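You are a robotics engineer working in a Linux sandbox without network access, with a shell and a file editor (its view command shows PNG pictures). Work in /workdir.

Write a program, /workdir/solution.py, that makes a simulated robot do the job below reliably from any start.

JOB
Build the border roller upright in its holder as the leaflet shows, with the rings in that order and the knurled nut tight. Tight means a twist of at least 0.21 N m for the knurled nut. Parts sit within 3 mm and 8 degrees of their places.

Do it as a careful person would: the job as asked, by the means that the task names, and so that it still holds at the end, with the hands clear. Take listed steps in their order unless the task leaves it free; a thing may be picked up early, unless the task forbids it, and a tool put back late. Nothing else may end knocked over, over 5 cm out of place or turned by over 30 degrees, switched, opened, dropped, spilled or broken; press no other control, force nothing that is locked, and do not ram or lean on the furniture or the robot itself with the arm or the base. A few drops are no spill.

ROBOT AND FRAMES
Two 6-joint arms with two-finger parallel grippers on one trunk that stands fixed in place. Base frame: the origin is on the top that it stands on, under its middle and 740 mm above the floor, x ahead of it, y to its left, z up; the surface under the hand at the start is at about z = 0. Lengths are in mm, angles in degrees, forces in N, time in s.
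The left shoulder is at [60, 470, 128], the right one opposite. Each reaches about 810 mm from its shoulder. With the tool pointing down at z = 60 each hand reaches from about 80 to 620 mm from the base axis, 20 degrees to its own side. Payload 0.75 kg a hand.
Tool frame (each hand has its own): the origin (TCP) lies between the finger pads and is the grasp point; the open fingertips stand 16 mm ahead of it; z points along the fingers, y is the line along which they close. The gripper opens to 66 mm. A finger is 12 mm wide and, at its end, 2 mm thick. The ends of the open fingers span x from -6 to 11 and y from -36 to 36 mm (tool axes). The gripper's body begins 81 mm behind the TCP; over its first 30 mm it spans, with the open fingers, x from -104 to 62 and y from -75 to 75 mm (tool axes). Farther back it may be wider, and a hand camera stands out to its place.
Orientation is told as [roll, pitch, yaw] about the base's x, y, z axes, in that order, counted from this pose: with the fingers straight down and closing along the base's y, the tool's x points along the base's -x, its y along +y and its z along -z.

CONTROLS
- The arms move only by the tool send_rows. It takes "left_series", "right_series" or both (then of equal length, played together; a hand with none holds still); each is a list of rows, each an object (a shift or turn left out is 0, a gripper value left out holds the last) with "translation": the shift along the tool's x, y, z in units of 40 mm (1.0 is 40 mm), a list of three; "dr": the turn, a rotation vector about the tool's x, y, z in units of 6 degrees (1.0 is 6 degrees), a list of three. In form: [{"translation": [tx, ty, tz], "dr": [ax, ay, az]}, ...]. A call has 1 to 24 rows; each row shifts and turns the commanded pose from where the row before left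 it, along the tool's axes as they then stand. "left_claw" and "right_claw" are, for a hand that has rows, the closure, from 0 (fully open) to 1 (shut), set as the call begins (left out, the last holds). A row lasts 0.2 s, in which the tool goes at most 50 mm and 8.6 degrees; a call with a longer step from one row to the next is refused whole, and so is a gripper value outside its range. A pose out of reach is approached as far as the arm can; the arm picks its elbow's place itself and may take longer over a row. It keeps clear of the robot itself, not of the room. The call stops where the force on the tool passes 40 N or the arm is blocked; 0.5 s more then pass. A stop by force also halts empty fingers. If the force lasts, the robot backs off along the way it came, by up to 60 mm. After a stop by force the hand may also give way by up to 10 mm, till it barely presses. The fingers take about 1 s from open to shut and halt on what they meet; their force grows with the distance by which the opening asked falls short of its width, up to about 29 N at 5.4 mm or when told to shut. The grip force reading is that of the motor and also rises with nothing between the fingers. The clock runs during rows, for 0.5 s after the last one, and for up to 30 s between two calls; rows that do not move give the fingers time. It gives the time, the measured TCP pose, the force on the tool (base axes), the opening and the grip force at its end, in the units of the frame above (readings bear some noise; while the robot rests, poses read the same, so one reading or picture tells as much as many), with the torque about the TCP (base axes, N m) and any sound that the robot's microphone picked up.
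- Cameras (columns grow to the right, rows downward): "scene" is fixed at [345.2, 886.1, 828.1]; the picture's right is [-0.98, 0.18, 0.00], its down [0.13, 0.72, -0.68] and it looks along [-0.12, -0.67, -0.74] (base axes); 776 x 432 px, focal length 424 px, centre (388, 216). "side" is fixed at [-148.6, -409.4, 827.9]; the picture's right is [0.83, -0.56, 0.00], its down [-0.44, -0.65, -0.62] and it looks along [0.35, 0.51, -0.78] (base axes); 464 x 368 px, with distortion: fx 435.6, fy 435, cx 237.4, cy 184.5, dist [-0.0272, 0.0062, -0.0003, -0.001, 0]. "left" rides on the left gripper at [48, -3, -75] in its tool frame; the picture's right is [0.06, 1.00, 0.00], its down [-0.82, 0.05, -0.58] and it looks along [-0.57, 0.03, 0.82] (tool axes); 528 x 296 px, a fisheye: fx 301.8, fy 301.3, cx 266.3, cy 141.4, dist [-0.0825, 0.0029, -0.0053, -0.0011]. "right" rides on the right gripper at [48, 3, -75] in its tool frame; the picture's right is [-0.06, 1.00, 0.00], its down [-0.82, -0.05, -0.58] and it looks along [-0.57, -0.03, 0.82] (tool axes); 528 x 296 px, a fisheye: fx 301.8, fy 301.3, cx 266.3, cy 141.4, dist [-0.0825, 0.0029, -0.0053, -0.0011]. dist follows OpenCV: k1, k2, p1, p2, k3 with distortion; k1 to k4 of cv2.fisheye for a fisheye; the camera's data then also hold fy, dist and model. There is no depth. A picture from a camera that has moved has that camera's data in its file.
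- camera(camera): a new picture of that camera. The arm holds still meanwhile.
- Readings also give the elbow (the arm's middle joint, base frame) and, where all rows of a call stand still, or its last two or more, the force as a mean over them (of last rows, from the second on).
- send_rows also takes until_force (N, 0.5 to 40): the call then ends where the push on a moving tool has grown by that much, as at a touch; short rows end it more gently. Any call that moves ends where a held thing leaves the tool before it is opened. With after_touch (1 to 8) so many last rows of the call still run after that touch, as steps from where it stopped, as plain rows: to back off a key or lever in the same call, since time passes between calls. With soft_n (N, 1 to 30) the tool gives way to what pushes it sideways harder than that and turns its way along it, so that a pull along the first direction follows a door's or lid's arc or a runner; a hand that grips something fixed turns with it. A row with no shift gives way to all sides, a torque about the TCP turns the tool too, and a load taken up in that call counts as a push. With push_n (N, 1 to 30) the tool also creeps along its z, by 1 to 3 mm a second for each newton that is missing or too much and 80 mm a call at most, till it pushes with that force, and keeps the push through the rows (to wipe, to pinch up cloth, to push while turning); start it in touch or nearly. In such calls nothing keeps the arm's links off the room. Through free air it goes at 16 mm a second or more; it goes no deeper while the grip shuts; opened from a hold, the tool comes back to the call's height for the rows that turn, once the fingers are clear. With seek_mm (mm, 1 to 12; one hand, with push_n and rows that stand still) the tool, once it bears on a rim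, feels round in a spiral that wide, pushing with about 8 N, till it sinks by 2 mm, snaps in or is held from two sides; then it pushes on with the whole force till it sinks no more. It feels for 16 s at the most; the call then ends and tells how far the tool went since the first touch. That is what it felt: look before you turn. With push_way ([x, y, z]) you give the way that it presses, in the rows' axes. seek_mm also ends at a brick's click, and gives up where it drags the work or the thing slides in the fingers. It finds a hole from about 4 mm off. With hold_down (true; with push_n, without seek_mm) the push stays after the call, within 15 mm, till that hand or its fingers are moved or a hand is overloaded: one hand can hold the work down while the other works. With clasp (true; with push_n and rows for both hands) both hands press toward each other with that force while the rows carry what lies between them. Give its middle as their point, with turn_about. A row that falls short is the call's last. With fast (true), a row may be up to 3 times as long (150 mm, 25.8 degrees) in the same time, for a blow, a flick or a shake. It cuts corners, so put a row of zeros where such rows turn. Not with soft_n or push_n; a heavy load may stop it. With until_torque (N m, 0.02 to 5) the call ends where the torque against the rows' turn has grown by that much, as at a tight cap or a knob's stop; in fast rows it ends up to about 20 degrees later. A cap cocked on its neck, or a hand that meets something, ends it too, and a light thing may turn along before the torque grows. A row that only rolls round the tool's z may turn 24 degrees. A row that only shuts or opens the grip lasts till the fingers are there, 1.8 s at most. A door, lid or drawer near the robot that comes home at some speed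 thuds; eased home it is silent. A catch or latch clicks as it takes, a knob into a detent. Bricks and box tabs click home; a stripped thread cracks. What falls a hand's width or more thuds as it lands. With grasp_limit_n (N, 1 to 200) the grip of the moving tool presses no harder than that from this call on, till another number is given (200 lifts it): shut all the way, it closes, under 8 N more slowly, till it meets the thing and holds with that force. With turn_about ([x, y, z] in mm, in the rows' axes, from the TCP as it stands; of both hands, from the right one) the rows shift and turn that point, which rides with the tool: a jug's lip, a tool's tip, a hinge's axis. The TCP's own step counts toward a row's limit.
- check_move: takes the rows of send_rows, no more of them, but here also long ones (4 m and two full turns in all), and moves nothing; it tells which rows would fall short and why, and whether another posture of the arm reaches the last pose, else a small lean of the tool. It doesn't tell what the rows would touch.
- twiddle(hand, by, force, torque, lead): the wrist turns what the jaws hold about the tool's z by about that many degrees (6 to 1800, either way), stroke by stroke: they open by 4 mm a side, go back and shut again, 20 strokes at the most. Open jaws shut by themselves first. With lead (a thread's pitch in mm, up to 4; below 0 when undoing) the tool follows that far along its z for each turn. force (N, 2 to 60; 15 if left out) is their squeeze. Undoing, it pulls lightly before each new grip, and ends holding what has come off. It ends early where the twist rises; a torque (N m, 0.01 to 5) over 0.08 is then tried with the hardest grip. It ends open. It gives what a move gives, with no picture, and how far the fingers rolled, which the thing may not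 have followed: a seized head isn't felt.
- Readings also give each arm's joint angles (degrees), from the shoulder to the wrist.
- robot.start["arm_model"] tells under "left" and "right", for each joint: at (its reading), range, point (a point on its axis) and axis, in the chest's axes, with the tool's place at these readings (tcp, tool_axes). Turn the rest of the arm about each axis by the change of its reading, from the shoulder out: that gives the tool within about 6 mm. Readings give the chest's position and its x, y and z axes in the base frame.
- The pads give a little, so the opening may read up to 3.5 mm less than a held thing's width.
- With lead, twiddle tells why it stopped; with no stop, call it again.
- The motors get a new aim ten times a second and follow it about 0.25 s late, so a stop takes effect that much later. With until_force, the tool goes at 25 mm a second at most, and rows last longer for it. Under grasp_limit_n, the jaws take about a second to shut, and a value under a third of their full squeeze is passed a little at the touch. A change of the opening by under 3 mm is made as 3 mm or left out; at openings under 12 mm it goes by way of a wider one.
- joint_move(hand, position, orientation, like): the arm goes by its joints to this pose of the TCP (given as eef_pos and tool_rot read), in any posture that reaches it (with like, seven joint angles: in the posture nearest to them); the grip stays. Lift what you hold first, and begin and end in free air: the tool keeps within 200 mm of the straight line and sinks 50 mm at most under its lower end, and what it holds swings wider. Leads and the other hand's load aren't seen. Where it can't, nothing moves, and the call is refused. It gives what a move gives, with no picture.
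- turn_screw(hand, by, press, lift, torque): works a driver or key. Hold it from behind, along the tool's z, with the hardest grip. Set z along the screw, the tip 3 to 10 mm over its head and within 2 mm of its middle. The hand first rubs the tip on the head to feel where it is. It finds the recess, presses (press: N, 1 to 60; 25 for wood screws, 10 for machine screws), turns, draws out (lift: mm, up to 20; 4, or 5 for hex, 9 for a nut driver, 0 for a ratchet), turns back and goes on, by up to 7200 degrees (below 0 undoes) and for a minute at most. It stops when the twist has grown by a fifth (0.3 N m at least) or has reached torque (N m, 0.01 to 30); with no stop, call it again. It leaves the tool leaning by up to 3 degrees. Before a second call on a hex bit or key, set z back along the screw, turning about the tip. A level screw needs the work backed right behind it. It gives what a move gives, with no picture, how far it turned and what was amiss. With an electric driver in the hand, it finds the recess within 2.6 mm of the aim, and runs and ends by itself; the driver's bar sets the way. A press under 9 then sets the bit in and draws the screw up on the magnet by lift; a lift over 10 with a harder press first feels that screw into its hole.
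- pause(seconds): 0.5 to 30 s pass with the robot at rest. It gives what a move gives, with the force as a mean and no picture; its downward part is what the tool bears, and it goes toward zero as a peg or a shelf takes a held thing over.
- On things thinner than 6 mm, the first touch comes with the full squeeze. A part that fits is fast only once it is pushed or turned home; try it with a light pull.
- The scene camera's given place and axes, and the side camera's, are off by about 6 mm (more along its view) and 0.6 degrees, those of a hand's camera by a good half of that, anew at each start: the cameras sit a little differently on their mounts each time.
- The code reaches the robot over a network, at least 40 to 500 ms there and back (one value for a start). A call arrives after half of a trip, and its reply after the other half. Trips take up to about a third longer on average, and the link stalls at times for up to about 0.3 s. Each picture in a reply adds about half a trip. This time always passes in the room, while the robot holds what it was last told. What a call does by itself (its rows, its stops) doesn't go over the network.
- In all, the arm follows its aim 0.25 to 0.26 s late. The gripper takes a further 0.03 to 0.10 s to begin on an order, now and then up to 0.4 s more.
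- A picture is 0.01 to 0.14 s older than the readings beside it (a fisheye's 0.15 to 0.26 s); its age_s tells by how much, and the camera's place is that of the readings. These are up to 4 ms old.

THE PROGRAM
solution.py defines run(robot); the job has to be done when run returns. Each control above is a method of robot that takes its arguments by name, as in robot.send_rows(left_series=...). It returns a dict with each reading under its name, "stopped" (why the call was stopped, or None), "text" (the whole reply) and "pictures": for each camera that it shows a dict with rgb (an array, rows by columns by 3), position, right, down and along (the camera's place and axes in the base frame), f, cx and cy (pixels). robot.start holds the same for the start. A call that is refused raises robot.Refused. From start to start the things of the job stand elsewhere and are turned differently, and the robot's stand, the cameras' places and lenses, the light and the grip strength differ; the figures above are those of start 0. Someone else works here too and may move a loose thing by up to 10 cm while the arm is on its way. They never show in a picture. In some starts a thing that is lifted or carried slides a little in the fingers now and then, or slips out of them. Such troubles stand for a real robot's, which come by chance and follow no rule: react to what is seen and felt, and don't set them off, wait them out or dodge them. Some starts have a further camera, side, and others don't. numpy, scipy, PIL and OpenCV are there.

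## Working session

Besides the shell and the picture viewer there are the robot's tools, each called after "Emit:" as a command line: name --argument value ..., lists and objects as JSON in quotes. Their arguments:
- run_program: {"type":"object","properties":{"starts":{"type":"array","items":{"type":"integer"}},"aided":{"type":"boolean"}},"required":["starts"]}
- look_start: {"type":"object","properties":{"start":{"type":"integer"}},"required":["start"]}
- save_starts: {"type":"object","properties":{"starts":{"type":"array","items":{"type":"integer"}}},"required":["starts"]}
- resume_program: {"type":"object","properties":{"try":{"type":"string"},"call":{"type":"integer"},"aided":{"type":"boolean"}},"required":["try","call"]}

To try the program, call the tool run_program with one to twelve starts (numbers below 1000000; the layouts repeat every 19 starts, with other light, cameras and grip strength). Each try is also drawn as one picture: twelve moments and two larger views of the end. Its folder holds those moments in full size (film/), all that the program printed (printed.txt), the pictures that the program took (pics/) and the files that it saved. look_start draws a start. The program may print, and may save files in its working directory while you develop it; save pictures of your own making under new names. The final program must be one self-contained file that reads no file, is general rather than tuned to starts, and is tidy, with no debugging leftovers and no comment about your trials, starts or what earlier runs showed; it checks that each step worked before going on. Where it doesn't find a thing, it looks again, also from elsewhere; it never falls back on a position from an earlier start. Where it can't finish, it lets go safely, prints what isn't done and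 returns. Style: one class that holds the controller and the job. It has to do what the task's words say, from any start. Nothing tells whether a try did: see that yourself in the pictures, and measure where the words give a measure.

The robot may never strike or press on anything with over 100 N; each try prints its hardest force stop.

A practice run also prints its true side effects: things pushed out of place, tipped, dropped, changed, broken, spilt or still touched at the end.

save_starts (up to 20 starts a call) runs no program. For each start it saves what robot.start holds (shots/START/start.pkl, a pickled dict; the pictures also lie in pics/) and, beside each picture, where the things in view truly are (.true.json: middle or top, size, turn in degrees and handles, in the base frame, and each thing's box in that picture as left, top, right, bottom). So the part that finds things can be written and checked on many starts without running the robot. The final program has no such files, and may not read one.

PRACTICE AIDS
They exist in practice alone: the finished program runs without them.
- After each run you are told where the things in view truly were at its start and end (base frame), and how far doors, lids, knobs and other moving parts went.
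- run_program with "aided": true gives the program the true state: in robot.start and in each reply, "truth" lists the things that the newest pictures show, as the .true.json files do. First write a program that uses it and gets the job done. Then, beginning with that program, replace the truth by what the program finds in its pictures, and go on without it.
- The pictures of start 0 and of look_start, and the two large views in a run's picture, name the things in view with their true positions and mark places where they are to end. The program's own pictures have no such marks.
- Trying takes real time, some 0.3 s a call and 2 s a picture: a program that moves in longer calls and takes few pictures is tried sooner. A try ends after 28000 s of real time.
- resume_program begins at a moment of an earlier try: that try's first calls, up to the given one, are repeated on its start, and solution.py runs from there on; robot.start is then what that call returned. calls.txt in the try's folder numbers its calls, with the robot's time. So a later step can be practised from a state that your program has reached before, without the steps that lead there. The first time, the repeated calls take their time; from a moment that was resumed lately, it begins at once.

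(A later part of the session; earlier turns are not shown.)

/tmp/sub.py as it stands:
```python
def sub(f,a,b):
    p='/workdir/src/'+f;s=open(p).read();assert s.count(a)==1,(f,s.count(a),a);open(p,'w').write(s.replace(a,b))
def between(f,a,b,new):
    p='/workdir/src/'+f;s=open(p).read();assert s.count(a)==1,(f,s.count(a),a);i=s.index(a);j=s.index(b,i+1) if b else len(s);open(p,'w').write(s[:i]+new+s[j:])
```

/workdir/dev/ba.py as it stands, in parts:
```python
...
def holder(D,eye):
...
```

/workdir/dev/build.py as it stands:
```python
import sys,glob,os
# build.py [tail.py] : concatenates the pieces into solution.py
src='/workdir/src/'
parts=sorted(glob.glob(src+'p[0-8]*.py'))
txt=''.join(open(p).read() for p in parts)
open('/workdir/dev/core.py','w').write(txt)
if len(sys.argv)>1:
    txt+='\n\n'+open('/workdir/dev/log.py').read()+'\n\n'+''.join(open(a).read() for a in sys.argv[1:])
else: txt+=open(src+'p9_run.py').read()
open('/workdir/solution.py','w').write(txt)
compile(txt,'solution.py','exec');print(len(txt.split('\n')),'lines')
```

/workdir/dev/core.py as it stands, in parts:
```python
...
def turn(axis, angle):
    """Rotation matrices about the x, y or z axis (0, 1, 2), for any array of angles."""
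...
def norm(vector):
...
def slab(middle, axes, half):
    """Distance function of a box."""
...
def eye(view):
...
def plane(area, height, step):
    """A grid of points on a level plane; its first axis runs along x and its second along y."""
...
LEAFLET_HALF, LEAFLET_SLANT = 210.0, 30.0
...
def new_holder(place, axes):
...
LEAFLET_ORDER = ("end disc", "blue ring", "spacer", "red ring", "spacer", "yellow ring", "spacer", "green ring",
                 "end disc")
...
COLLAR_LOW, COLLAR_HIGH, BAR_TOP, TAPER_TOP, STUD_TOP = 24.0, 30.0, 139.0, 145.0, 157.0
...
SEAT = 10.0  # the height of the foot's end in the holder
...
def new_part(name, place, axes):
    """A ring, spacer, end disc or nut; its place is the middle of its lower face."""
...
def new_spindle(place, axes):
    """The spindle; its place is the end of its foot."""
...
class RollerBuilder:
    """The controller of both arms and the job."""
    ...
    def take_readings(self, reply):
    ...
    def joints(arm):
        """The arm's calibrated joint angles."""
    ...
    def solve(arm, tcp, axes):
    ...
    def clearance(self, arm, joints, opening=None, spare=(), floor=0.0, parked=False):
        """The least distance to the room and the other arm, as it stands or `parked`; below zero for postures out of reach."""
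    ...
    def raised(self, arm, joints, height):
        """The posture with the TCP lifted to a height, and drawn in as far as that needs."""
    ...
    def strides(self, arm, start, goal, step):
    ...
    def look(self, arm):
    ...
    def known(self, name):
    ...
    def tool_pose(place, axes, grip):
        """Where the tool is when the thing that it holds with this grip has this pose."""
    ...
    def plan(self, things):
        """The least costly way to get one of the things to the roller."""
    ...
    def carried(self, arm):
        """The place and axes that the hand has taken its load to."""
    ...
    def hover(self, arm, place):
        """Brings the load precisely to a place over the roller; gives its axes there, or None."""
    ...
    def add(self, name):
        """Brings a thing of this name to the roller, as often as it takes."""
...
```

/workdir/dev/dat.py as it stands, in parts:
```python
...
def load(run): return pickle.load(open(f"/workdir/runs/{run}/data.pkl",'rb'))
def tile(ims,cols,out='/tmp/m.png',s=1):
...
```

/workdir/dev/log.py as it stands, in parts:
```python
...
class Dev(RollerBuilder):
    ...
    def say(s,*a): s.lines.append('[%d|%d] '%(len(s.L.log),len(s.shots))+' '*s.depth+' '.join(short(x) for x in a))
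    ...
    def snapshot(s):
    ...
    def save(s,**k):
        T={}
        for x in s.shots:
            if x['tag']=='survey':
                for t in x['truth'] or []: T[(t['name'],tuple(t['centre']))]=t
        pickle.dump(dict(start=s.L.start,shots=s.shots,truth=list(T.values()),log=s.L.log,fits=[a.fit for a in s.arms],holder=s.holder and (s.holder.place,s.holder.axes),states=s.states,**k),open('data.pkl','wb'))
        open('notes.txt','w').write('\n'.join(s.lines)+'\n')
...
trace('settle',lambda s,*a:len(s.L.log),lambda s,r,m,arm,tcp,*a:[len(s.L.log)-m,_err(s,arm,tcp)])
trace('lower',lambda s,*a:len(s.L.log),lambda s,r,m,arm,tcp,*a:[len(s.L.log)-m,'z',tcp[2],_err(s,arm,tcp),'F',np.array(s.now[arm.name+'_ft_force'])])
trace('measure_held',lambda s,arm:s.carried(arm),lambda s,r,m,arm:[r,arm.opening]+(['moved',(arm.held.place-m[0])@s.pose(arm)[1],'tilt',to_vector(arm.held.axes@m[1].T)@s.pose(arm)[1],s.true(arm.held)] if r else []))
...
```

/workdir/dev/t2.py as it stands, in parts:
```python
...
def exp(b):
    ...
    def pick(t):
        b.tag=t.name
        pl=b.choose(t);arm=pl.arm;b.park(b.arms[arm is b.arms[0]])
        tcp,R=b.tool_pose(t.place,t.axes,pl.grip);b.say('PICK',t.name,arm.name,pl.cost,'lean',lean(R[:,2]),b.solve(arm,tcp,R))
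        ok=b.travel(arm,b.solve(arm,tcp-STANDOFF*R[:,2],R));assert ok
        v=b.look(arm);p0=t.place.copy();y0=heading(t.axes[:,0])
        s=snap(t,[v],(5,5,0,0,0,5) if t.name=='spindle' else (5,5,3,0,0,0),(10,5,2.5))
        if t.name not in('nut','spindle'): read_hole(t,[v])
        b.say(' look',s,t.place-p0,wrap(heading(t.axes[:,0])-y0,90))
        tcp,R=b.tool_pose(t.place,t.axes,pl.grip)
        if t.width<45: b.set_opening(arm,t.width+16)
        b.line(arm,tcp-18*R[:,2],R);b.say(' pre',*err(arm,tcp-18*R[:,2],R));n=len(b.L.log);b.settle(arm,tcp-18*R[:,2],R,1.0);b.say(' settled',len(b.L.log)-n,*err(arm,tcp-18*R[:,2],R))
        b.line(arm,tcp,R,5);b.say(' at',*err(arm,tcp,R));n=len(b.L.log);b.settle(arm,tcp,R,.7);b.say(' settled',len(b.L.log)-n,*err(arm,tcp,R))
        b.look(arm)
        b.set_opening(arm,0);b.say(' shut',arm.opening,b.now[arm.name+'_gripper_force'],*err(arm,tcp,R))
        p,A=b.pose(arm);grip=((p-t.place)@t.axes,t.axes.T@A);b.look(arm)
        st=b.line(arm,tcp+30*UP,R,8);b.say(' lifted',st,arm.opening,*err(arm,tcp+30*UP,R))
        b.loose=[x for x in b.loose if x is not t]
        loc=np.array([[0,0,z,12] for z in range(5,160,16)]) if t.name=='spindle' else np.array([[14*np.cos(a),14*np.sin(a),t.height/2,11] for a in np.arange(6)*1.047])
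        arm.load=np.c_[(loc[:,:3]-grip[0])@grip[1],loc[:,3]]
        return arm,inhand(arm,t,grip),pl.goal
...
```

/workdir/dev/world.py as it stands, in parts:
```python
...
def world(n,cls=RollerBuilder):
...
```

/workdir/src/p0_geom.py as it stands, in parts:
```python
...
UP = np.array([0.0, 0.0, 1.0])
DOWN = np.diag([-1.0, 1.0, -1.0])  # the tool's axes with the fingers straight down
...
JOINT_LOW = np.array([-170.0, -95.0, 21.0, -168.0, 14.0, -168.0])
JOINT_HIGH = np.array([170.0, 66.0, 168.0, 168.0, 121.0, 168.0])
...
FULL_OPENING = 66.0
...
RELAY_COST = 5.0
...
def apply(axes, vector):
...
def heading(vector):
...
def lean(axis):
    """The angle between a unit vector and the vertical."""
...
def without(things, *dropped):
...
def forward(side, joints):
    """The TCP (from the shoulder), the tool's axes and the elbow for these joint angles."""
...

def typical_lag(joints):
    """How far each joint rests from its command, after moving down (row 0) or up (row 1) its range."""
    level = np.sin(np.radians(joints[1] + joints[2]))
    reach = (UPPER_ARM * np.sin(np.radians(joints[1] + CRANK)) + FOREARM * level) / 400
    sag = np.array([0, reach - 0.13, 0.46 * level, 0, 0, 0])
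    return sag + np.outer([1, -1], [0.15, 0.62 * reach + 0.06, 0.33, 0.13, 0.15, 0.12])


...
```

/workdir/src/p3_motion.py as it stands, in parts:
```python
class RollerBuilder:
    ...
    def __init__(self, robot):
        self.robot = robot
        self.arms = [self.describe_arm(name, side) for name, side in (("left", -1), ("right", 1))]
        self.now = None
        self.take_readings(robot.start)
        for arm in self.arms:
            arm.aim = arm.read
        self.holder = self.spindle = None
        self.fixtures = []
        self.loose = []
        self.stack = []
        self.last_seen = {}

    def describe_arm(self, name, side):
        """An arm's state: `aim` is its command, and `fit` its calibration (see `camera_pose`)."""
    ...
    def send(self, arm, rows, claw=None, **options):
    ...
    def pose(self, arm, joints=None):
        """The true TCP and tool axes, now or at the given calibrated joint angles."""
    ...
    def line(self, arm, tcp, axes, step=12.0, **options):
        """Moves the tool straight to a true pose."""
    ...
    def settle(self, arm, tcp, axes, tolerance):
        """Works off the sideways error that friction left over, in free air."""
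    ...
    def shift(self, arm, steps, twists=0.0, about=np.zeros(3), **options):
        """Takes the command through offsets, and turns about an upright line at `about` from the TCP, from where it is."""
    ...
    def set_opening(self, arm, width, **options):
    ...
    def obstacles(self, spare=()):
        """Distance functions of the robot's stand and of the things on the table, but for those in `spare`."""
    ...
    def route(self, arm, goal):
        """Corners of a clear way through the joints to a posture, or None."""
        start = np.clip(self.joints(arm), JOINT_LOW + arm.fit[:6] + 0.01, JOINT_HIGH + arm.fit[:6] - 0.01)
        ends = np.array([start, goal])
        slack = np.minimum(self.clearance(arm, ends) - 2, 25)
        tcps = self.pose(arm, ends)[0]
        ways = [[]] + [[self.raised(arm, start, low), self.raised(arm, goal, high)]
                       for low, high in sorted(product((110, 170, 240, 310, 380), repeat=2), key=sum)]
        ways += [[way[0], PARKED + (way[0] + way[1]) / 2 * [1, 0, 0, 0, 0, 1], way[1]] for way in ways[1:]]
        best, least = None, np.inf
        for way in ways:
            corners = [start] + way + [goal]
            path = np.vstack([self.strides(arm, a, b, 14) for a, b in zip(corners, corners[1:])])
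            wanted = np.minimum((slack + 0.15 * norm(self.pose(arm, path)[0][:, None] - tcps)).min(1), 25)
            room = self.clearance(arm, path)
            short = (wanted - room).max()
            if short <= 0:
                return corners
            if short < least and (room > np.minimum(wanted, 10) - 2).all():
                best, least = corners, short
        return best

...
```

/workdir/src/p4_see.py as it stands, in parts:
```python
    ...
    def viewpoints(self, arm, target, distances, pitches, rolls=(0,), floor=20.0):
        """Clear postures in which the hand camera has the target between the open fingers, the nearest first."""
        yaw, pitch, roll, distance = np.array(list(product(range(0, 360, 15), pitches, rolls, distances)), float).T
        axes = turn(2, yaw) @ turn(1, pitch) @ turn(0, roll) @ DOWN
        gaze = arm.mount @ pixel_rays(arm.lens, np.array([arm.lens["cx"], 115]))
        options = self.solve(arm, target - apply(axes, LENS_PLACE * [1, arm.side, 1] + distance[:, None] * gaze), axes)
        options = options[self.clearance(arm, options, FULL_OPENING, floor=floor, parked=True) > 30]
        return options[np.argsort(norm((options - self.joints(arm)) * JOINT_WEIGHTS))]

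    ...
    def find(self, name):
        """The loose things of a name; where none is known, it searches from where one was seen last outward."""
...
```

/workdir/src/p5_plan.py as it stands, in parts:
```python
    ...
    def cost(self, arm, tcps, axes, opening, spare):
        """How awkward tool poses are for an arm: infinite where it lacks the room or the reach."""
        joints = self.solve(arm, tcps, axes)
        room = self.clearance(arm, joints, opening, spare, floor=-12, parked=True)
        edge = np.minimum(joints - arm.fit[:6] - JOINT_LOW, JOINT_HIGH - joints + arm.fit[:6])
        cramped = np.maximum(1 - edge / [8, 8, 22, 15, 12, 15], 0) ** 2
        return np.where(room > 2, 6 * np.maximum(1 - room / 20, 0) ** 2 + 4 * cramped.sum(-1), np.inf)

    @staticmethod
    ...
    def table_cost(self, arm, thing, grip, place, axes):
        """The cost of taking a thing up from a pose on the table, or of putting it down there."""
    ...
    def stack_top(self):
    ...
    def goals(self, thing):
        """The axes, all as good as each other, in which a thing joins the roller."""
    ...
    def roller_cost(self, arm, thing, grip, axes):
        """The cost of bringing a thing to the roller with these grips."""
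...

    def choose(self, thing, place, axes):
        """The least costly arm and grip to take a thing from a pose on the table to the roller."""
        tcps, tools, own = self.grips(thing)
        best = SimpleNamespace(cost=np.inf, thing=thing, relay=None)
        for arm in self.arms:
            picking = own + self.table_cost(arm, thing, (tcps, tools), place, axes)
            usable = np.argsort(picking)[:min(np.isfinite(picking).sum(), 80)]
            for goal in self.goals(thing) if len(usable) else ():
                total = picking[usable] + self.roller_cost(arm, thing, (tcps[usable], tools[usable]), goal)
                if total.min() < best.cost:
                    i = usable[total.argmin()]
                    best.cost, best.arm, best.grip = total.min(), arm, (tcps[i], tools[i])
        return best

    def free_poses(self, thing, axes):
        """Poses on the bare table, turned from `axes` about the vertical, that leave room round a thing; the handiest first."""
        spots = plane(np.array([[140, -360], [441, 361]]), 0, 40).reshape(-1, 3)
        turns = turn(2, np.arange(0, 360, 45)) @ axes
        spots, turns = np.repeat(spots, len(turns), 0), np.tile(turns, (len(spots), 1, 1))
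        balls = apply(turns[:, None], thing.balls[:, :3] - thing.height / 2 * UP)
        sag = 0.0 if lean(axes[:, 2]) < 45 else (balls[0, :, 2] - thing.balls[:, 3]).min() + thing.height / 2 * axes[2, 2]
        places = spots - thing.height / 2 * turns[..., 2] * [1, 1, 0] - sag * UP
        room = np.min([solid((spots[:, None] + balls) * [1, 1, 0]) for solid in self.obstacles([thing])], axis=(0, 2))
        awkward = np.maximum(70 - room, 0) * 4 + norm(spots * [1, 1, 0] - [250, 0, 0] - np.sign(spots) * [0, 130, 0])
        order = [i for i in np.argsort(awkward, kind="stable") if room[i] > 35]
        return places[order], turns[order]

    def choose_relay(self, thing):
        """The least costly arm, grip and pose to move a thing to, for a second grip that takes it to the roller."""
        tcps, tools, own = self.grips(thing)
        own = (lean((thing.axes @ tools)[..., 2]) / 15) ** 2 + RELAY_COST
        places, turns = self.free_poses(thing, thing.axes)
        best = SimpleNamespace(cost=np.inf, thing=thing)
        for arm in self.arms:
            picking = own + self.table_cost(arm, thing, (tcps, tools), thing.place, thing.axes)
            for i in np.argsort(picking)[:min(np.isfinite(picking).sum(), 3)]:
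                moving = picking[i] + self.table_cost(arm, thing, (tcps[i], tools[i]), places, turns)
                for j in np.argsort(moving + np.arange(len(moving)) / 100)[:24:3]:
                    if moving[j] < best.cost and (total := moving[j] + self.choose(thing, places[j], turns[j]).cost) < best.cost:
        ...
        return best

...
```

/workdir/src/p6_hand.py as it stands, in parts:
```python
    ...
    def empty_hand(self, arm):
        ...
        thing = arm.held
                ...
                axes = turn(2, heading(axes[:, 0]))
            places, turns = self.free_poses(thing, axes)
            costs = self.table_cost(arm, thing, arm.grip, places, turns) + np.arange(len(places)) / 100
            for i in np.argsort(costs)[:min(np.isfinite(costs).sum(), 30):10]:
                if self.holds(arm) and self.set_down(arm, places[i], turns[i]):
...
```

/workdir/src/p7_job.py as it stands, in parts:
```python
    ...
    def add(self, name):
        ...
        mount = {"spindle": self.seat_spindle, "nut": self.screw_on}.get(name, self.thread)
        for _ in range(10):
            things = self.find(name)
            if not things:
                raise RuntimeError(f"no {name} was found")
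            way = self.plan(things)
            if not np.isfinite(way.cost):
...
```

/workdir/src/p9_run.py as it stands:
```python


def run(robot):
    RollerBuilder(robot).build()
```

```bash
cd /workdir/dev; cat >> log.py <<'E'
def make(name,place,axes): return new_spindle(place,axes) if name=='spindle' else new_part(name,place,axes)
def restore(s,S):
    for a,d in zip(s.arms,S['arms']):
        for k,v in d.items(): setattr(a,k,v)
        a.held=d['held'] and make(*d['held'])
    s.holder=new_holder(*S['holder']);s.spindle=S['spindle'] and make(*S['spindle']);s.loose=[make(*t) for t in S['loose']];s.stack=[make(*t) for t in S['stack']]
    place,sl=S['leaflet'];axes=sl@turn(1,-LEAFLET_SLANT)
    leaf=SimpleNamespace(place=place,axes=sl,solids=[slab(place+sl@[60,0,150],sl,np.array([64,216,156])),slab(place+axes@[120,0,20],axes,np.array([90,216,20]))])
    s.fixtures=[s.holder,leaf,SimpleNamespace(solids=[slab(s.holder.place+[80,150,0],np.eye(3),np.array([36,36,32]))])]+([s.spindle] if s.spindle else [])
def resumed(robot,runs):
    "runs: {(run,call)}; picks the one whose clock matches"
    for run,call in runs:
        D=pickle.load(open(f'/workdir/runs/{run}/data.pkl','rb'));n=call-D.get('base',0)
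        if abs(D['log'][n-1][2]['clock']-robot.start['clock'])<0.3 and norm(np.subtract(D['log'][n-1][2]['left_eef_pos'],robot.start['left_eef_pos']))<1: break
    else: raise Exception('no match')
    class R:
        start=D['start'];Refused=robot.Refused
        def __getattr__(s,k): return getattr(robot,k)
    b=Dev(R());restore(b,D['states'][n]);b.take_readings(robot.start);b.base=call;return b
E
sed -i "s/states=s.states,\*\*k)/states=s.states,base=getattr(s,'base',0),**k)/" log.py
cat > off.py <<'E'
from dat import *
import core
exec(open('/workdir/dev/log.py').read())
def at(run,call):
    D=load(run);b=RollerBuilder(SimpleNamespace(start=D['start']));n=call-D.get('base',0);restore(b,D['states'][n]);b.take_readings(D['log'][n-1][2]);return D,b
E
cat > x1.py <<'E'
from off import *
D,b=at('010_start4',523);arm=b.arms[1];way=b.plan(b.known('nut'));nut=way.thing
tcp,axes=b.tool_pose(nut.place,nut.axes,way.grip);goal=b.solve(arm,tcp-55*axes[:,2],axes)
print(goal,b.joints(arm),b.joints(b.arms[0]),b.clearance(arm,np.array([b.joints(arm),goal])))
for way in([],[b.raised(arm,b.joints(arm),310),b.raised(arm,goal,310)],[b.raised(arm,b.joints(arm),240),b.raised(arm,goal,110)]):
    c=[b.joints(arm)]+way+[goal];print(np.array(way))
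    for p,q in zip(c,c[1:]): print(b.clearance(arm,b.strides(arm,p,q,25)).round())
E
python3 x1.py
```

```text
Traceback (most recent call last):
  File "/workdir/dev/x1.py", line 2, in <module>
    D,b=at('010_start4',523);arm=b.arms[1];way=b.plan(b.known('nut'));nut=way.thing
        ~~^^^^^^^^^^^^^^^^^^
  File "/workdir/dev/off.py", line 5, in at
    D=load(run);b=RollerBuilder(SimpleNamespace(start=D['start']));n=call-D.get('base',0);restore(b,D['states'][n]);b.take_readings(D['log'][n-1][2]);return D,b
                                                                                                                    ~~~~~~~~~~~~~~~^^^^^^^^^^^^^^^^^^
  File "/workdir/dev/core.py", line 664, in take_readings
    axes = Rotation.from_euler("xyz", reply[arm.name + "_tool_rot"], degrees=True).as_matrix() @ DOWN
                                      ~~~~~^^^^^^^^^^^^^^^^^^^^^^^^
KeyError: 'left_tool_rot'
```

```bash
cd /workdir/dev; python3 - <<'E'
s=open('log.py').read()
i=s.index('def resumed')
s=s[:i]+'''def last_reply(D,n): return [l[2] for l in D['log'][:n] if 'left_tool_rot' in l[2]][-1]
def resumed(robot,runs):
    "runs: {(run,call)}; picks the one whose readings match"
    now=robot.start if 'left_eef_pos' in robot.start else robot.pause(seconds=0.5)
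    for run,call in runs:
        D=pickle.load(open(f'/workdir/runs/{run}/data.pkl','rb'));n=call-D.get('base',0);L=last_reply(D,n)
        if max(norm(np.subtract(L[k],now[k])) for k in('left_eef_pos','right_eef_pos'))<4: break
    else: raise Exception('no match')
    class R:
        start=D['start'];Refused=robot.Refused
        def __getattr__(s,k): return getattr(robot,k)
    b=Dev(R());restore(b,D['states'][n]);b.take_readings(now);b.base=call+(now is not robot.start);return b
'''
open('log.py','w').write(s)
E
sed -i "s/b.take_readings(D\['log'\]\[n-1\]\[2\])/b.take_readings(last_reply(D,n))/" off.py; python3 x1.py; python3 -c "
from dat import *
D=load('010_start4');print({k:str(v)[:100] for k,v in D['log'][-1][2].items()})"
```

```text
[ 19.9  35.8  66.6   0.   77.6 -80.1] [  60.9   42.1   21.5   -4.1  102.3 -165.5] [ -0.2 -35.7 105.5  -0.  105.   -0. ] [78.6  7.6]
[]
[ 76.  72.  67.  66.  66.  67.  70.  77.  84.  90.  98. 107. 100.  87.  74.  62.  51.  40.  29.  19.  10.   1.  -7. -15. -22. -21. -23.  -9.   2.   8.]
[[  60.9   26.3   37.5   -4.1  102.  -163. ]
 [  19.9   25.4   37.5    0.   116.   -80.1]]
[ 82.  90. 103. 117. 127. 132.]
[131. 130. 130. 132. 134. 138. 143. 149. 156. 164. 171. 177. 177. 177. 177. 177. 177. 176. 169. 163. 158. 152. 147. 143. 140. 138. 138. 139. 141. 142.]
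[134. 120.  99.  79.  60.  43.  28.  16.   8.   7.   7.   8.]
[[  60.9   33.3   37.5   -4.    95.  -163. ]
 [  19.9   34.4   61.8    0.    83.8  -80.1]]
[78. 76. 74.]
[ 72.  68.  63.  62.  63.  66.  69.  75.  83.  91. 100. 108. 118. 106.  94.  83.  72.  61.  51.  41.  32.  23.  15.   7.  -0.  -6.  -6.  -7.   2.   8.]
[7. 7. 7. 8.]
{'stopped': 'None', 'text': 'taken', 'taken': '', 'truth': "[{'name': 'spindle', 'centre': [330.0, 0.0, 89.0], 'size': [30.0, 30.0, 157.0], 'yaw': -89.0, 'tilt'"}
```

```bash
cd /workdir/dev; python3 - <<'E'
from sub import *
sub('p3_motion.py','''            wanted = np.minimum((slack + 0.15 * norm(self.pose(arm, path)[0][:, None] - tcps)).min(1), 25)
            room = self.clearance(arm, path)
            short = (wanted - room).max()
            if short <= 0:
                return corners
            if short < least and (room > np.minimum(wanted, 10) - 2).all():
''','''            apart = norm(self.pose(arm, path)[0][:, None] - tcps)
            room = self.clearance(arm, path)
            short = (np.minimum((slack + 0.15 * apart).min(1), 25) - room).max()
            if short <= 0:
                return corners
            if short < least and (room > np.minimum((slack + 0.03 * apart).min(1), 10) - 2).all():
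''')
sub('p4_see.py','''        options = options[self.clearance(arm, options, FULL_OPENING, floor=floor, parked=True) > 30]
''','''        options = options[(self.clearance(arm, options, FULL_OPENING, floor=floor, parked=True) > 30)
                          & (cramp(options - arm.fit[:6]) < 0.45)]
''')
sub('p0_geom.py','''def typical_lag(''','''def cramp(joints):
    """How near the joints are to their limits: 0 well clear of them, and 1 for each that is at one."""
    edge = np.minimum(joints - JOINT_LOW, JOINT_HIGH - joints)
    return (np.maximum(1 - edge / [8, 8, 22, 15, 12, 15], 0) ** 2).sum(-1)


def typical_lag(''')
sub('p5_plan.py','''        edge = np.minimum(joints - arm.fit[:6] - JOINT_LOW, JOINT_HIGH - joints + arm.fit[:6])
        cramped = np.maximum(1 - edge / [8, 8, 22, 15, 12, 15], 0) ** 2
        return np.where(room > 2, 6 * np.maximum(1 - room / 20, 0) ** 2 + 4 * cramped.sum(-1), np.inf)
''','''        return np.where(room > 2, 6 * np.maximum(1 - room / 20, 0) ** 2 + 4 * cramp(joints - arm.fit[:6]), np.inf)
''')
between('p5_plan.py','    def choose(','    def free_poses','''    def onward_costs(self, arm, thing):
        """For each of a thing's grips, the least cost of bringing it to the roller with that."""
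        tcps, tools, own = self.grips(thing)
        return own + np.min([self.roller_cost(arm, thing, (tcps, tools), goal) for goal in self.goals(thing)[:4]], axis=0)

''')
between('p5_plan.py','    def choose_relay(',None,'''    def relay_costs(self, arm, thing, costs, places, turns):
        """For poses on the table, the least cost of handling a thing there with one of its best grips, and which that is."""
        tcps, tools, _ = self.grips(thing)
        best = []
        for i in np.argsort(costs):
            if len(best) < 6 and np.isfinite(costs[i]) and all(norm(tools[i] - tools[j]).max() > 0.3 for j in best):
                best.append(i)
        totals = np.array([np.full(len(places), np.inf)]
                          + [costs[i] + self.table_cost(arm, thing, (tcps[i], tools[i]), places, turns) for i in best])
        return totals.min(0), np.array([0] + best)[totals.argmin(0)]

    def plan(self, things, doubt):
        """The least costly way to get one of the things to the roller: straight there, or by a relay on the table.

        `doubt` shuffles the costs by up to so much, for another way than one that failed.
        """
        ways, pickings = [], []
        onward = [self.onward_costs(arm, things[0]) for arm in self.arms]
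        tcps, tools, _ = self.grips(things[0])
        for thing, (arm, rest) in product(things, zip(self.arms, onward)):
            picking = self.table_cost(arm, thing, (tcps, tools), thing.place, thing.axes) + doubt * self.dice.random(len(tcps))
            pickings.append((thing, arm, picking))
            i = np.argmin(picking + rest)
            ways.append(SimpleNamespace(cost=picking[i] + rest[i], thing=thing, arm=arm, grip=(tcps[i], tools[i]), relay=None))
        for thing, arm, picking in pickings if min(way.cost for way in ways) > RELAY_COST + 4 else ():
            if np.isfinite(picking.min()):
                places, turns, awkward = self.free_poses(thing, thing.axes)
                picking = picking + (lean((thing.axes @ tools)[..., 2]) / 20) ** 2
                first, grips = self.relay_costs(arm, thing, picking, places, turns)
                second = np.min([self.relay_costs(taker, thing, rest, places, turns)[0]
                                 for taker, rest in zip(self.arms, onward)], axis=0)
                j = np.argmin(total := first + second + awkward + RELAY_COST)
                ways.append(SimpleNamespace(cost=total[j], thing=thing, arm=arm, grip=(tcps[grips[j]], tools[grips[j]]),
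                                            relay=(places[j], turns[j])))
        return min(ways, key=lambda way: way.cost)
''')
between('p5_plan.py','    def free_poses(','    def relay_costs','''    def free_poses(self, thing, axes):
        """Poses on the bare table, turned from `axes` about the vertical, with room round a thing, and what each costs."""
        spots = plane(np.array([[110, -320], [431, 321]]), 0, 40).reshape(-1, 3)
        turns = turn(2, np.arange(0, 360, 60)) @ axes
        spots, turns = np.repeat(spots, len(turns), 0), np.tile(turns, (len(spots), 1, 1))
        balls = apply(turns[:, None], thing.balls[:, :3] - thing.height / 2 * UP)
        sag = 0.0 if lean(axes[:, 2]) < 45 else (balls[0, :, 2] - thing.balls[:, 3]).min() + thing.height / 2 * axes[2, 2]
        places = spots - thing.height / 2 * turns[..., 2] * [1, 1, 0] - sag * UP
        room = np.min([solid((spots[:, None] + balls) * [1, 1, 0]) for solid in self.obstacles([thing])], axis=(0, 2))
        costs = np.maximum(70 - room, 0) / 15 + norm(spots - self.holder.place) / 300
        return places[room > 30], turns[room > 30], costs[room > 30]

''')
sub('p6_hand.py','''            places, turns = self.free_poses(thing, axes)
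            costs = self.table_cost(arm, thing, arm.grip, places, turns) + np.arange(len(places)) / 100
''','''            places, turns, costs = self.free_poses(thing, axes)
            costs = costs + self.table_cost(arm, thing, arm.grip, places, turns)
''')
sub('p3_motion.py','''        self.last_seen = {}
''','''        self.last_seen = {}
        self.dice = np.random.default_rng(0)
''')
sub('p7_job.py','''        for _ in range(10):
            things = self.find(name)''','''        for attempt in range(10):
            things = self.find(name)''')
sub('p7_job.py','self.plan(things)','self.plan(things, max(attempt - 1, 0))')
E
python3 build.py t5.py; cat > x2.py <<'E'
from world import *
def show(w): return '%s %.1f lean %.0f'%(w.arm.name[0],w.cost,lean((w.thing.axes@w.grip[1])[:,2]))+(' ->%s'%w.relay[0][:2].round() if w.relay else '')
for n in range(19):
    b,T=world(n);out=[];t0=time.time()
    for name in ['spindle',*LEAFLET_ORDER,'nut']:
        if name=='spindle' and not b.known(name):
            t=[t for t in T if t['name']=='spindle'][0];ax=turn(2,0)@turn(0,90);b.loose.append(new_spindle(np.array(t['centre'])-78.5*ax[:,2],ax))
        for k in range(3):
            w=b.plan(b.known(name),0)
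            if w.cost>4.5 or w.relay: out.append(name+': '+show(w))
            if not w.relay: break
            w.thing.place,w.thing.axes=w.relay
        b.loose=without(b.loose,w.thing)
        if name=='spindle': b.spindle=new_spindle(b.holder.place+SEAT*UP,np.eye(3));b.fixtures.append(b.spindle)
        else: b.stack.append(new_part(name,b.holder.place+b.stack_top()*UP,np.eye(3)))
    print(n,b.holder.place[:2],'%.0fs'%(time.time()-t0),'; '.join(out))
E
python3 x2.py
```

```text
1540 lines
0 [280. 150.] 9s red ring: r 6.3 lean 10 ->[150. 120.]; yellow ring: l 6.9 lean 30; spacer: r 9.9 lean 30; nut: r 9.9 lean 0 ->[150.  80.]
1 [280.  50.] 4s nut: r 9.9 lean 0 ->[150.  40.]
2 [280. 100.] 2s spacer: r 5.6 lean 20; end disc: r 5.7 lean 20
3 [230. 100.] 4s end disc: r 5.5 lean 20; nut: r 9.9 lean 0 ->[230. -40.]
4 [330.   0.] 3s 
5 [280.  50.] 4s nut: r 9.9 lean 0 ->[150.  40.]
6 [330.   0.] 2s spindle: r 8.4 lean 50
7 [280.  50.] 4s nut: r 9.9 lean 0 ->[150.  40.]
8 [330.   0.] 3s 
9 [330.   0.] 3s 
10 [330.   0.] 3s 
11 [180. 150.] 4s yellow ring: r 6.9 lean 30; nut: r 9.9 lean 0 ->[190.   0.]
12 [ 330. -100.] 4s green ring: l 6.9 lean 30; nut: r 11.0 lean 20 ->[ 190. -120.]
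13 [330. 100.] 4s red ring: r 6.4 lean 30; yellow ring: r 6.9 lean 30; end disc: l 5.5 lean 20; nut: r 9.9 lean 0 ->[190.  80.]
14 [280. -50.] 3s 
15 [230.  50.] 5s nut: l 9.9 lean 10 ->[110. 120.]
16 [280.  50.] 4s nut: r 9.9 lean 0 ->[150.  40.]
17 [330.   0.] 2s 
18 [280.  50.] 4s end disc: l 5.8 lean 10; nut: r 9.9 lean 10 ->[150.  40.]
```

```bash
cd /workdir/dev; cat > t6.py <<'E'
def nut_truth(s,arm):
    v=s.look(arm);T=[t for t in s.L.truth or [] if 'nut' in t['name'] or t['name']=='spindle']
    return ' | '.join('%s %s yaw %s tilt %s %s'%(t['name'][:3],t['centre'],t['yaw'],t['tilt'],{k:x for k,x in t.items() if k not in('name','centre','yaw','tilt','size','box','foot_top_z')}) for t in T)
def rep(s,arm,what,pic=False):
    n=arm.name;s.say(what,'tcp',s.pose(arm)[0]-s.spindle.place*[1,1,0],'j6 %.0f'%arm.read[5],'open',arm.opening,'F',np.array(s.now[n+'_ft_force']),'T',np.array(s.now[n+'_torque'])*100,nut_truth(s,arm) if pic else '')
def screw_on(s,arm):
    top=s.spindle.place+STUD_TOP*UP
    goals=s.goals(arm.held);J=s.solve(arm,*s.tool_pose(top,goals,arm.grip));k=np.argmin(np.abs(J[:,5]*arm.side+140))
    s.goals=lambda t:goals[k:k+1]
    goal=s.hover(arm,top+4*UP);s.say('grip',arm.grip[0],lean(arm.grip[1][:,2]));rep(s,arm,'hover',True)
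    tcp,axes=s.tool_pose(top,goal,arm.grip);s.say('tcp z at touch',tcp[2])
    s.line(arm,tcp-2*UP,axes,3,free=False);rep(s,arm,'-2')
    for i in range(3):
        s.shift(arm,-3*UP[None]);rep(s,arm,'press')
    rep(s,arm,'pressed',True)
    about=(s.carried(arm)[0]-s.pose(arm)[0])*[1,1,0]
    for i in range(4):
        s.send(arm,[{'dr':[0,0,3]}]*4);rep(s,arm,'turn72',True)
    arm.aim=arm.aim+[0,0,0,0,0,288*arm.side]
    s.states[len(s.L.log)]=s.snapshot()
    for i in range(3):
        s.shift(arm,5*UP[None]);rep(s,arm,'pull')
    rep(s,arm,'pulled',True)
    raise RuntimeError('end')
Dev.screw_on=screw_on
def run(robot):
    b=resumed(robot,[('010_start1',454),('010_start4',523)]);t0=time.time()
    try: b.add('nut')
    except Exception: b.say(traceback.format_exc()[-400:])
    b.say('real',time.time()-t0,'cpu',time.process_time());b.save()
E
python3 build.py t6.py
```

```text
1565 lines
```

Emit:
resume_program --try "010_start4" --call 523 --aided true

```text
start 4: the program ran to its end; ended at 1054 s after 44 calls; force stops 0; side effects: wk roller nut is still touched; picture: runs/011_start4/film.png
truly, at the start (base frame, mm): spindle middle [428.0, 307.0, 79.0], turned -70.0 degrees; end disc middle [139.0, -118.0, 5.0], turned -52.0 degrees; dot ring middle [121.0, 141.0, 8.0], turned -141.0 degrees; spacer middle [322.0, -375.0, 5.0], turned -78.0 degrees; diamond ring middle [358.0, -174.0, 8.0], turned 35.0 degrees; spacer middle [470.0, 237.0, 5.0], turned 69.0 degrees; bar ring middle [468.0, -392.0, 8.0], turned 74.0 degrees; spacer middle [210.0, 212.0, 5.0], turned 114.0 degrees; cross ring middle [210.0, 310.0, 8.0], turned -88.0 degrees; end disc middle [401.0, -264.0, 5.0], turned -76.0 degrees; knurled nut middle [547.0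, -295.0, 6.0], turned 10.0 degrees; spindle block middle [410.0, 150.0, 16.0], turned -90.0 degrees; leaflet middle [610.0, -31.0, 133.0], turned -91.0 degrees
truly, at the end (base frame, mm): spindle middle [329.0, -1.0, 105.0], turned -93.0 degrees; end disc middle [329.0, 0.0, 61.0], turned 177.0 degrees; dot ring middle [330.0, 0.0, 74.0], turned -3.0 degrees; spacer middle [329.0, -2.0, 113.0], turned -3.0 degrees; diamond ring middle [329.0, -1.0, 100.0], turned -3.0 degrees; spacer middle [329.0, -2.0, 139.0], turned -3.0 degrees; bar ring middle [329.0, -1.0, 126.0], turned 87.0 degrees; spacer middle [330.0, -1.0, 87.0], turned -3.0 degrees; cross ring middle [329.0, -2.0, 152.0], turned 177.0 degrees; end disc middle [329.0, -2.0, 165.0], turned -5.0 degrees; knurled nut middle [329.0, -2.0, 183.0], turned -168.0 degrees; spindle block middle [410.0, 150.0, 16.0], turned -90.0 degrees; leaflet middle [610.0, -31.0, 133.0], turned -91.0 degrees
```

```bash
cd /workdir; cut -c1-260 runs/011_start4/notes.txt
```

```text
[0|0] ===== nut
[0|0]  plan [ 545.3 -296.4    0. ] 5.42 0.3s right lean 0.00 relay None
[4|1]   confirm True 0.95 [1.  0.8 0. ] TRUE-EST [-1.4 -0.9  0. ] dyaw 10 tilt 0/0.0
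[6|1]   settle 0 [-0.3 -0.3  0.6]
[7|1]   lower 1 z 17.50 [-0.7  0.9  0.1] F [2.  2.  4.2]
[12|2]   measure_held True 31.20 moved [ 1.   0.7 -2.5] tilt [   0.5   -0.3 -100.2] TRUE-EST [-0.9 -0.  -1.6] dyaw 0 tilt 0/0.7
[12|2]  pick True
[16|3]   measure_held True 31.20 moved [-1.1  0.1  1.5] tilt [-0.3  1.6 -0. ] TRUE-EST [-0.6 -0.1 -0. ] dyaw -0 tilt 1/1.7
[19|3]   settle 2 [0.6 0.2 0.1]
[19|3]  hover True [  60.1   47.3   23.5    0.5  109.8 -149.9]
[19|3]  grip [ 0.6 -0.1 15.5] 0.99
[21|4]  hover tcp [  0.1  -0.1 186.6] j6 -148 open 31.20 F [ -9.8 -16.1  -6.4] T [22. -4.  4.] spi [330.0, 0.0, 89.0] yaw -89.0 tilt 0 {} | knu [331.0, 1.0, 176.0] yaw 120.0 tilt 1 {}
[21|4]  tcp z at touch 182.50
[22|4]  -2 tcp [ -0.2   0.3 181.1] j6 -148 open 31.20 F [13.3 22.3  6. ] T [-25.   3.  -1.] 
[23|4]  press tcp [ -0.1  -0.4 177.6] j6 -148 open 31.20 F [13.8 24.3  5.6] T [-30.   1.   3.] 
[24|4]  press tcp [ -0.1  -0.4 177.6] j6 -148 open 31.20 F [12.2 21.7  7.1] T [-41.   7.   3.] 
[25|4]  press tcp [ -0.5  -0.9 177.7] j6 -148 open 31.20 F [11.9 21.   9.4] T [-33.  14.   0.] 
[27|5]  pressed tcp [ -0.5  -0.9 177.7] j6 -148 open 31.20 F [11.9 21.   9.4] T [-33.  14.   0.] spi [330.0, 0.0, 89.0] yaw -89.0 tilt 0 {} | knu [330.0, -1.0, 168.0] yaw 119.0 tilt 0 {}
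[30|6]  turn72 tcp [ -1.4  -0.8 177.7] j6 -77 open 31.20 F [ 5.5 10.5  1.7] T [-19.   5.   3.] spi [330.0, -1.0, 89.0] yaw -92.0 tilt 1 {} | knu [329.0, -2.0, 167.0] yaw 48.0 tilt 1 {}
[33|7]  turn72 tcp [ -1.6  -2.5 178.1] j6 -5 open 31.20 F [-12.5 -20.  -14.6] T [ 22. -22.   2.] spi [329.0, -2.0, 89.0] yaw -91.0 tilt 2 {} | knu [327.0, -4.0, 167.0] yaw -24.0 tilt 2 {}
[36|8]  turn72 tcp [ -0.8  -1.3 178. ] j6 67 open 31.20 F [11.2 19.9  8.3] T [-23.  22.   3.] spi [329.0, -1.0, 89.0] yaw -91.0 tilt 1 {} | knu [328.0, -1.0, 167.0] yaw -96.0 tilt 1 {}
[39|9]  turn72 tcp [ -0.5  -1.1 177.9] j6 139 open 31.20 F [ 2.3  2.7 -2.6] T [-3. -6.  2.] spi [329.0, 0.0, 89.0] yaw -92.0 tilt 0 {} | knu [329.0, 0.0, 167.0] yaw -168.0 tilt 0 {}
[40|9]  pull tcp [ -0.3  -2.9 184.2] j6 139 open 31.20 F [-12.  -19.2 -14.2] T [ 22. -19.   1.] 
[41|9]  pull tcp [ -0.2  -2.5 188.7] j6 140 open 31.20 F [-10.4 -21.1 -13. ] T [ 13. -14.   1.] 
[42|9]  pull tcp [ -0.3  -3.2 194. ] j6 140 open 31.20 F [-10.6 -17.8 -13.1] T [ 28. -24.   3.] 
[44|10]  pulled tcp [ -0.3  -3.2 194. ] j6 140 open 31.20 F [-10.6 -17.8 -13.1] T [ 28. -24.   3.] spi [329.0, -1.0, 105.0] yaw -93.0 tilt 1 {} | knu [329.0, -2.0, 183.0] yaw -168.0 tilt 1 {}
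[44|10] Traceback (most recent call last):
  File "solution.py", line 1562, in run
    try: b.add('nut')
         ~~~~~^^^^^^^
  File "solution.py", line 1488, in f
    try: r=base(s,*a,**k)
           ~~~~^^^^^^^^^^
  File "solution.py", line 1413, in add
    elif mount(way.arm):
         ~~~~~^^^^^^^^^
  File "solution.py", line 1558, in screw_on
    raise RuntimeError('end')
RuntimeError: end

[44|10] real 99.46 cpu 3.15
```

```bash
cd /workdir/dev; tail -8 ../runs/011_start4/calls.txt; head -3 ../runs/011_start4/calls.txt; python3 -c "
from dat import *
D=load('011_start4');print(D['base'],list(D['states']),len(D['log']))"
cat > nutlib.py <<'E'
def nut_truth(s,arm):
    v=s.look(arm);T=[t for t in s.L.truth or [] if 'nut' in t['name'] or t['name']=='spindle']
    return ' | '.join('%s %s yaw %s tilt %s'%(t['name'][:3],t['centre'],t['yaw'],t['tilt']) for t in T)
def rep(s,arm,what,pic=False):
    n=arm.name;s.say(what,'tcp',s.pose(arm)[0]-s.spindle.place*[1,1,0],'j6 %.0f'%arm.read[5],'lean %.1f'%lean(s.pose(arm)[1][:,2]),'open',arm.opening,'F',np.array(s.now[n+'_ft_force']),'T',np.array(s.now[n+'_torque'])*100,nut_truth(s,arm) if pic else '')
E
cat > t7.py <<'E'
def run(robot):
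    b=s=resumed(robot,[('011_start4',562)]);t0=time.time();arm=b.arms[1]
    try:
        rep(s,arm,'begin')
        for i in range(6):
            r=s.take_readings(s.robot.twiddle(hand=arm.name,by=720,lead=1.25,force=15,torque=0.3));s.say({k:x for k,x in r.items() if not k.startswith(('left','right','chest','truth','text','pictures'))})
            rep(s,arm,'twiddled',True);s.states[len(s.L.log)]=s.snapshot()
    except Exception: b.say(traceback.format_exc()[-400:])
    b.say('real',time.time()-t0,'cpu',time.process_time());b.save()
E
python3 build.py nutlib.py t7.py
```

```text
560 1048.2 s send_rows
561 1049.2 s send_rows
562 1049.4 s camera
563 1050.8 s send_rows
564 1051.7 s send_rows
565 1052.7 s send_rows
566 1053.7 s send_rows
567 1053.9 s camera
1 0.9 s joint_move
2 1.9 s joint_move
3 5.2 s send_rows
523 [0, 19, 39] 44
1549 lines
```

Emit:
resume_program --try "011_start4" --call 562 --aided true

```text
start 4: the program ran to its end; ended at 1146 s after 18 calls; force stops 0; side effects: wk roller disc9 is still touched; wk roller nut is still touched; picture: runs/012_start4/film.png
truly, at the start (base frame, mm): spindle middle [428.0, 307.0, 79.0], turned -70.0 degrees; end disc middle [139.0, -118.0, 5.0], turned -52.0 degrees; dot ring middle [121.0, 141.0, 8.0], turned -141.0 degrees; spacer middle [322.0, -375.0, 5.0], turned -78.0 degrees; diamond ring middle [358.0, -174.0, 8.0], turned 35.0 degrees; spacer middle [470.0, 237.0, 5.0], turned 69.0 degrees; bar ring middle [468.0, -392.0, 8.0], turned 74.0 degrees; spacer middle [210.0, 212.0, 5.0], turned 114.0 degrees; cross ring middle [210.0, 310.0, 8.0], turned -88.0 degrees; end disc middle [401.0, -264.0, 5.0], turned -76.0 degrees; knurled nut middle [547.0, -295.0, 6.0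], turned 10.0 degrees; spindle block middle [410.0, 150.0, 16.0], turned -90.0 degrees; leaflet middle [610.0, -31.0, 133.0], turned -91.0 degrees
truly, at the end (base frame, mm): spindle middle [332.0, -2.0, 89.0], turned -91.0 degrees; end disc middle [330.0, 0.0, 46.0], turned 178.0 degrees; dot ring middle [331.0, -1.0, 58.0], turned -2.0 degrees; spacer middle [332.0, -2.0, 97.0], turned -1.0 degrees; diamond ring middle [332.0, -1.0, 84.0], turned -2.0 degrees; spacer middle [333.0, -3.0, 123.0], turned -1.0 degrees; bar ring middle [332.0, -2.0, 110.0], turned 89.0 degrees; spacer middle [332.0, -1.0, 71.0], turned -2.0 degrees; cross ring middle [334.0, -3.0, 136.0], turned 179.0 degrees; end disc middle [333.0, -3.0, 149.0], turned -1.0 degrees; knurled nut middle [334.0, -4.0, 167.0], turned 177.0 degrees; spindle block middle [410.0, 150.0, 16.0], turned -90.0 degrees; leaflet middle [610.0, -31.0, 133.0], turned -91.0 degrees
```

```bash
cd /workdir; cut -c1-420 runs/012_start4/notes.txt
```

```text
[0|0] begin tcp [ -0.4  -0.9 177.8] j6 139 lean 0.9 open 31.20 F [ 1.7  2.1 -2.3] T [ 0. -4.  7.] 
[1|0] !! twiddle the force on the tool changed by as much as was asked; the commanded pose is now the measured one stopped: the force on the tool changed by as much as was asked; the commanded pose is now the measured one / fingers rolled: 0.0 / strokes: 0
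[1|0] {'stopped': 'the force on the tool changed by as much as was asked; the commanded pose is now the measured one', 'clock': 1080.1, 'fingers rolled': 0.0, 'strokes': 0}
[3|1] twiddled tcp [ -2.7  -3.4 198.6] j6 143 lean 1.3 open 66.10 F [3.2 5.3 3. ] T [-18.   8.  -7.] spi [330.0, 0.0, 89.0] yaw -93.0 tilt 0 | knu [330.0, 0.0, 166.0] yaw -168.0 tilt 0
[4|1] !! twiddle the grip shut on nothing fingers rolled: 24.0 / strokes: 2 / stopped: the grip shut on nothing
[4|1] {'stopped': 'the grip shut on nothing', 'clock': 1117.1, 'fingers rolled': 24.0, 'strokes': 2}
[6|2] twiddled tcp [  3.9  -4.9 169.4] j6 175 lean 1.6 open 39.50 F [-2.2 -5.2 -1.6] T [  3. -17.   4.] spi [331.0, -1.0, 89.0] yaw -92.0 tilt 1 | knu [333.0, -2.0, 167.0] yaw 175.0 tilt 1
[7|2] !! twiddle the grip shut on nothing fingers rolled: 0.0 / strokes: 0 / stopped: the grip shut on nothing
[7|2] {'stopped': 'the grip shut on nothing', 'clock': 1133.9, 'fingers rolled': 0.0, 'strokes': 0}
[9|3] twiddled tcp [  5.1  -5.5 169.4] j6 175 lean 1.8 open 39.50 F [3.2 6.3 3.3] T [-15.   7.   5.] spi [331.0, -1.0, 89.0] yaw -93.0 tilt 1 | knu [331.0, -1.0, 167.0] yaw 176.0 tilt 1
[10|3] !! twiddle the jaws are shut, and hold nothing fingers rolled: 0.0 / strokes: 0 / stopped: the jaws are shut, and hold nothing
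[10|3] {'stopped': 'the jaws are shut, and hold nothing', 'clock': 1137.6, 'fingers rolled': 0.0, 'strokes': 0}
[12|4] twiddled tcp [  5.4  -5.7 169.6] j6 175 lean 1.8 open 39.10 F [-1.6 -1.8 -1.8] T [ 13. -27.   4.] spi [331.0, -1.0, 89.0] yaw -93.0 tilt 1 | knu [332.0, -2.0, 167.0] yaw 176.0 tilt 1
[13|4] !! twiddle the jaws are shut, and hold nothing fingers rolled: 0.0 / strokes: 0 / stopped: the jaws are shut, and hold nothing
[13|4] {'stopped': 'the jaws are shut, and hold nothing', 'clock': 1141.3, 'fingers rolled': 0.0, 'strokes': 0}
[15|5] twiddled tcp [  5.4  -6.4 169.7] j6 175 lean 1.7 open 39.10 F [ -8.6 -14.1  -8.6] T [ 23. -21.   8.] spi [332.0, -2.0, 89.0] yaw -91.0 tilt 2 | knu [334.0, -4.0, 167.0] yaw 177.0 tilt 2
[16|5] !! twiddle the jaws are shut, and hold nothing fingers rolled: 0.0 / strokes: 0 / stopped: the jaws are shut, and hold nothing
[16|5] {'stopped': 'the jaws are shut, and hold nothing', 'clock': 1144.9, 'fingers rolled': 0.0, 'strokes': 0}
[18|6] twiddled tcp [  7.3  -8.  170.4] j6 175 lean 1.9 open 38.80 F [-10.3 -17.9 -10.2] T [ 31. -33.  14.] spi [332.0, -2.0, 89.0] yaw -91.0 tilt 2 | knu [334.0, -4.0, 167.0] yaw 177.0 tilt 2
[18|6] real 192.93 cpu 1.06
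```

```bash
cd /workdir/dev; cat >> nutlib.py <<'E'
def tq(s,arm): return float(np.array(s.now[arm.name+'_torque'])@forward(arm.side,arm.read)[1][:,2])
def roll(s,arm,deg,step=24,still=0,**k):
    n=int(np.ceil(abs(deg)/step));r=s.send(arm,[{'dr':[0,0,deg/n/6]}]*n+[{}]*still,**k);arm.aim=arm.aim+[0,0,0,0,0,deg*arm.side];return r
def defl(arm): return (arm.aim[5]-arm.read[5])*arm.side
E
cat > t7.py <<'E'
def run(robot):
    b=s=resumed(robot,[('011_start4',562)]);t0=time.time();arm=b.arms[1]
    try:
        rep(s,arm,'begin');arm.held=None
        tcp=s.spindle.place*[1,1,0]+(s.stack_top()+20.5)*UP
        for i in range(10):
            s.set_opening(arm,42)
            roll(s,arm,-150-arm.aim[5]*arm.side);s.say('rewound T %.2f defl %.2f'%(tq(s,arm),defl(arm)))
            ax=s.pose(arm)[1];ax=turn(2,heading(ax[:,1])-90)@DOWN
            s.settle(arm,tcp,ax,1.0)
            s.set_opening(arm,0,grasp_limit_n=8);s.send(arm,[{}]*2);rep(s,arm,'gripped')
            s.shift(arm,-1.5*UP[None])
            roll(s,arm,300);s.say('turned T %.2f defl %.2f'%(tq(s,arm),defl(arm)),'grip',s.now[arm.name+'_gripper_force']);rep(s,arm,'   ',True)
            s.states[len(s.L.log)]=s.snapshot()
            if defl(arm)>1.5 and tq(s,arm)>.12: break
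        s.set_opening(arm,42);roll(s,arm,-150-arm.aim[5]*arm.side);rep(s,arm,'open',True)
        s.set_opening(arm,0,grasp_limit_n=200);s.send(arm,[{}]*2);s.states[len(s.L.log)]=s.snapshot();j0=arm.read[5]
        for i in range(30):
            roll(s,arm,4,4,2);s.say('step j6 %.1f T %.2f defl %.2f'%(arm.read[5]-j0,tq(s,arm),defl(arm)),nut_truth(s,arm) if i%6==5 else '')
    except Exception: b.say(traceback.format_exc()[-400:])
    b.say('real',time.time()-t0,'cpu',time.process_time());b.save()
E
python3 build.py nutlib.py t7.py
```

```text
1565 lines
```

Emit:
resume_program --try "011_start4" --call 562 --aided true

```text
start 4: the program ran to its end; ended at 1268 s after 152 calls; force stops 0; side effects: wk roller nut is still touched; picture: runs/013_start4/film.png
truly, at the start (base frame, mm): spindle middle [428.0, 307.0, 79.0], turned -70.0 degrees; end disc middle [139.0, -118.0, 5.0], turned -52.0 degrees; dot ring middle [121.0, 141.0, 8.0], turned -141.0 degrees; spacer middle [322.0, -375.0, 5.0], turned -78.0 degrees; diamond ring middle [358.0, -174.0, 8.0], turned 35.0 degrees; spacer middle [470.0, 237.0, 5.0], turned 69.0 degrees; bar ring middle [468.0, -392.0, 8.0], turned 74.0 degrees; spacer middle [210.0, 212.0, 5.0], turned 114.0 degrees; cross ring middle [210.0, 310.0, 8.0], turned -88.0 degrees; end disc middle [401.0, -264.0, 5.0], turned -76.0 degrees; knurled nut middle [547.0, -295.0, 6.0], turned 10.0 degrees; spindle block middle [410.0, 150.0, 16.0], turned -90.0 degrees; leaflet middle [610.0, -31.0, 133.0], turned -91.0 degrees
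truly, at the end (base frame, mm): spindle middle [330.0, 2.0, 89.0], turned -90.0 degrees; end disc middle [330.0, 1.0, 45.0], turned -179.0 degrees; dot ring middle [330.0, 1.0, 58.0], turned 1.0 degrees; spacer middle [330.0, 2.0, 97.0], turned 1.0 degrees; diamond ring middle [330.0, 2.0, 84.0], turned 1.0 degrees; spacer middle [331.0, 3.0, 123.0], turned 1.0 degrees; bar ring middle [330.0, 3.0, 110.0], turned 91.0 degrees; spacer middle [331.0, 1.0, 71.0], turned 1.0 degrees; cross ring middle [331.0, 3.0, 136.0], turned -179.0 degrees; end disc middle [331.0, 4.0, 149.0], turned 3.0 degrees; knurled nut middle [331.0, 4.0, 160.0], turned -71.0 degrees; spindle block middle [410.0, 150.0, 16.0], turned -90.0 degrees; leaflet middle [610.0, -31.0, 133.0], turned -91.0 degrees
```

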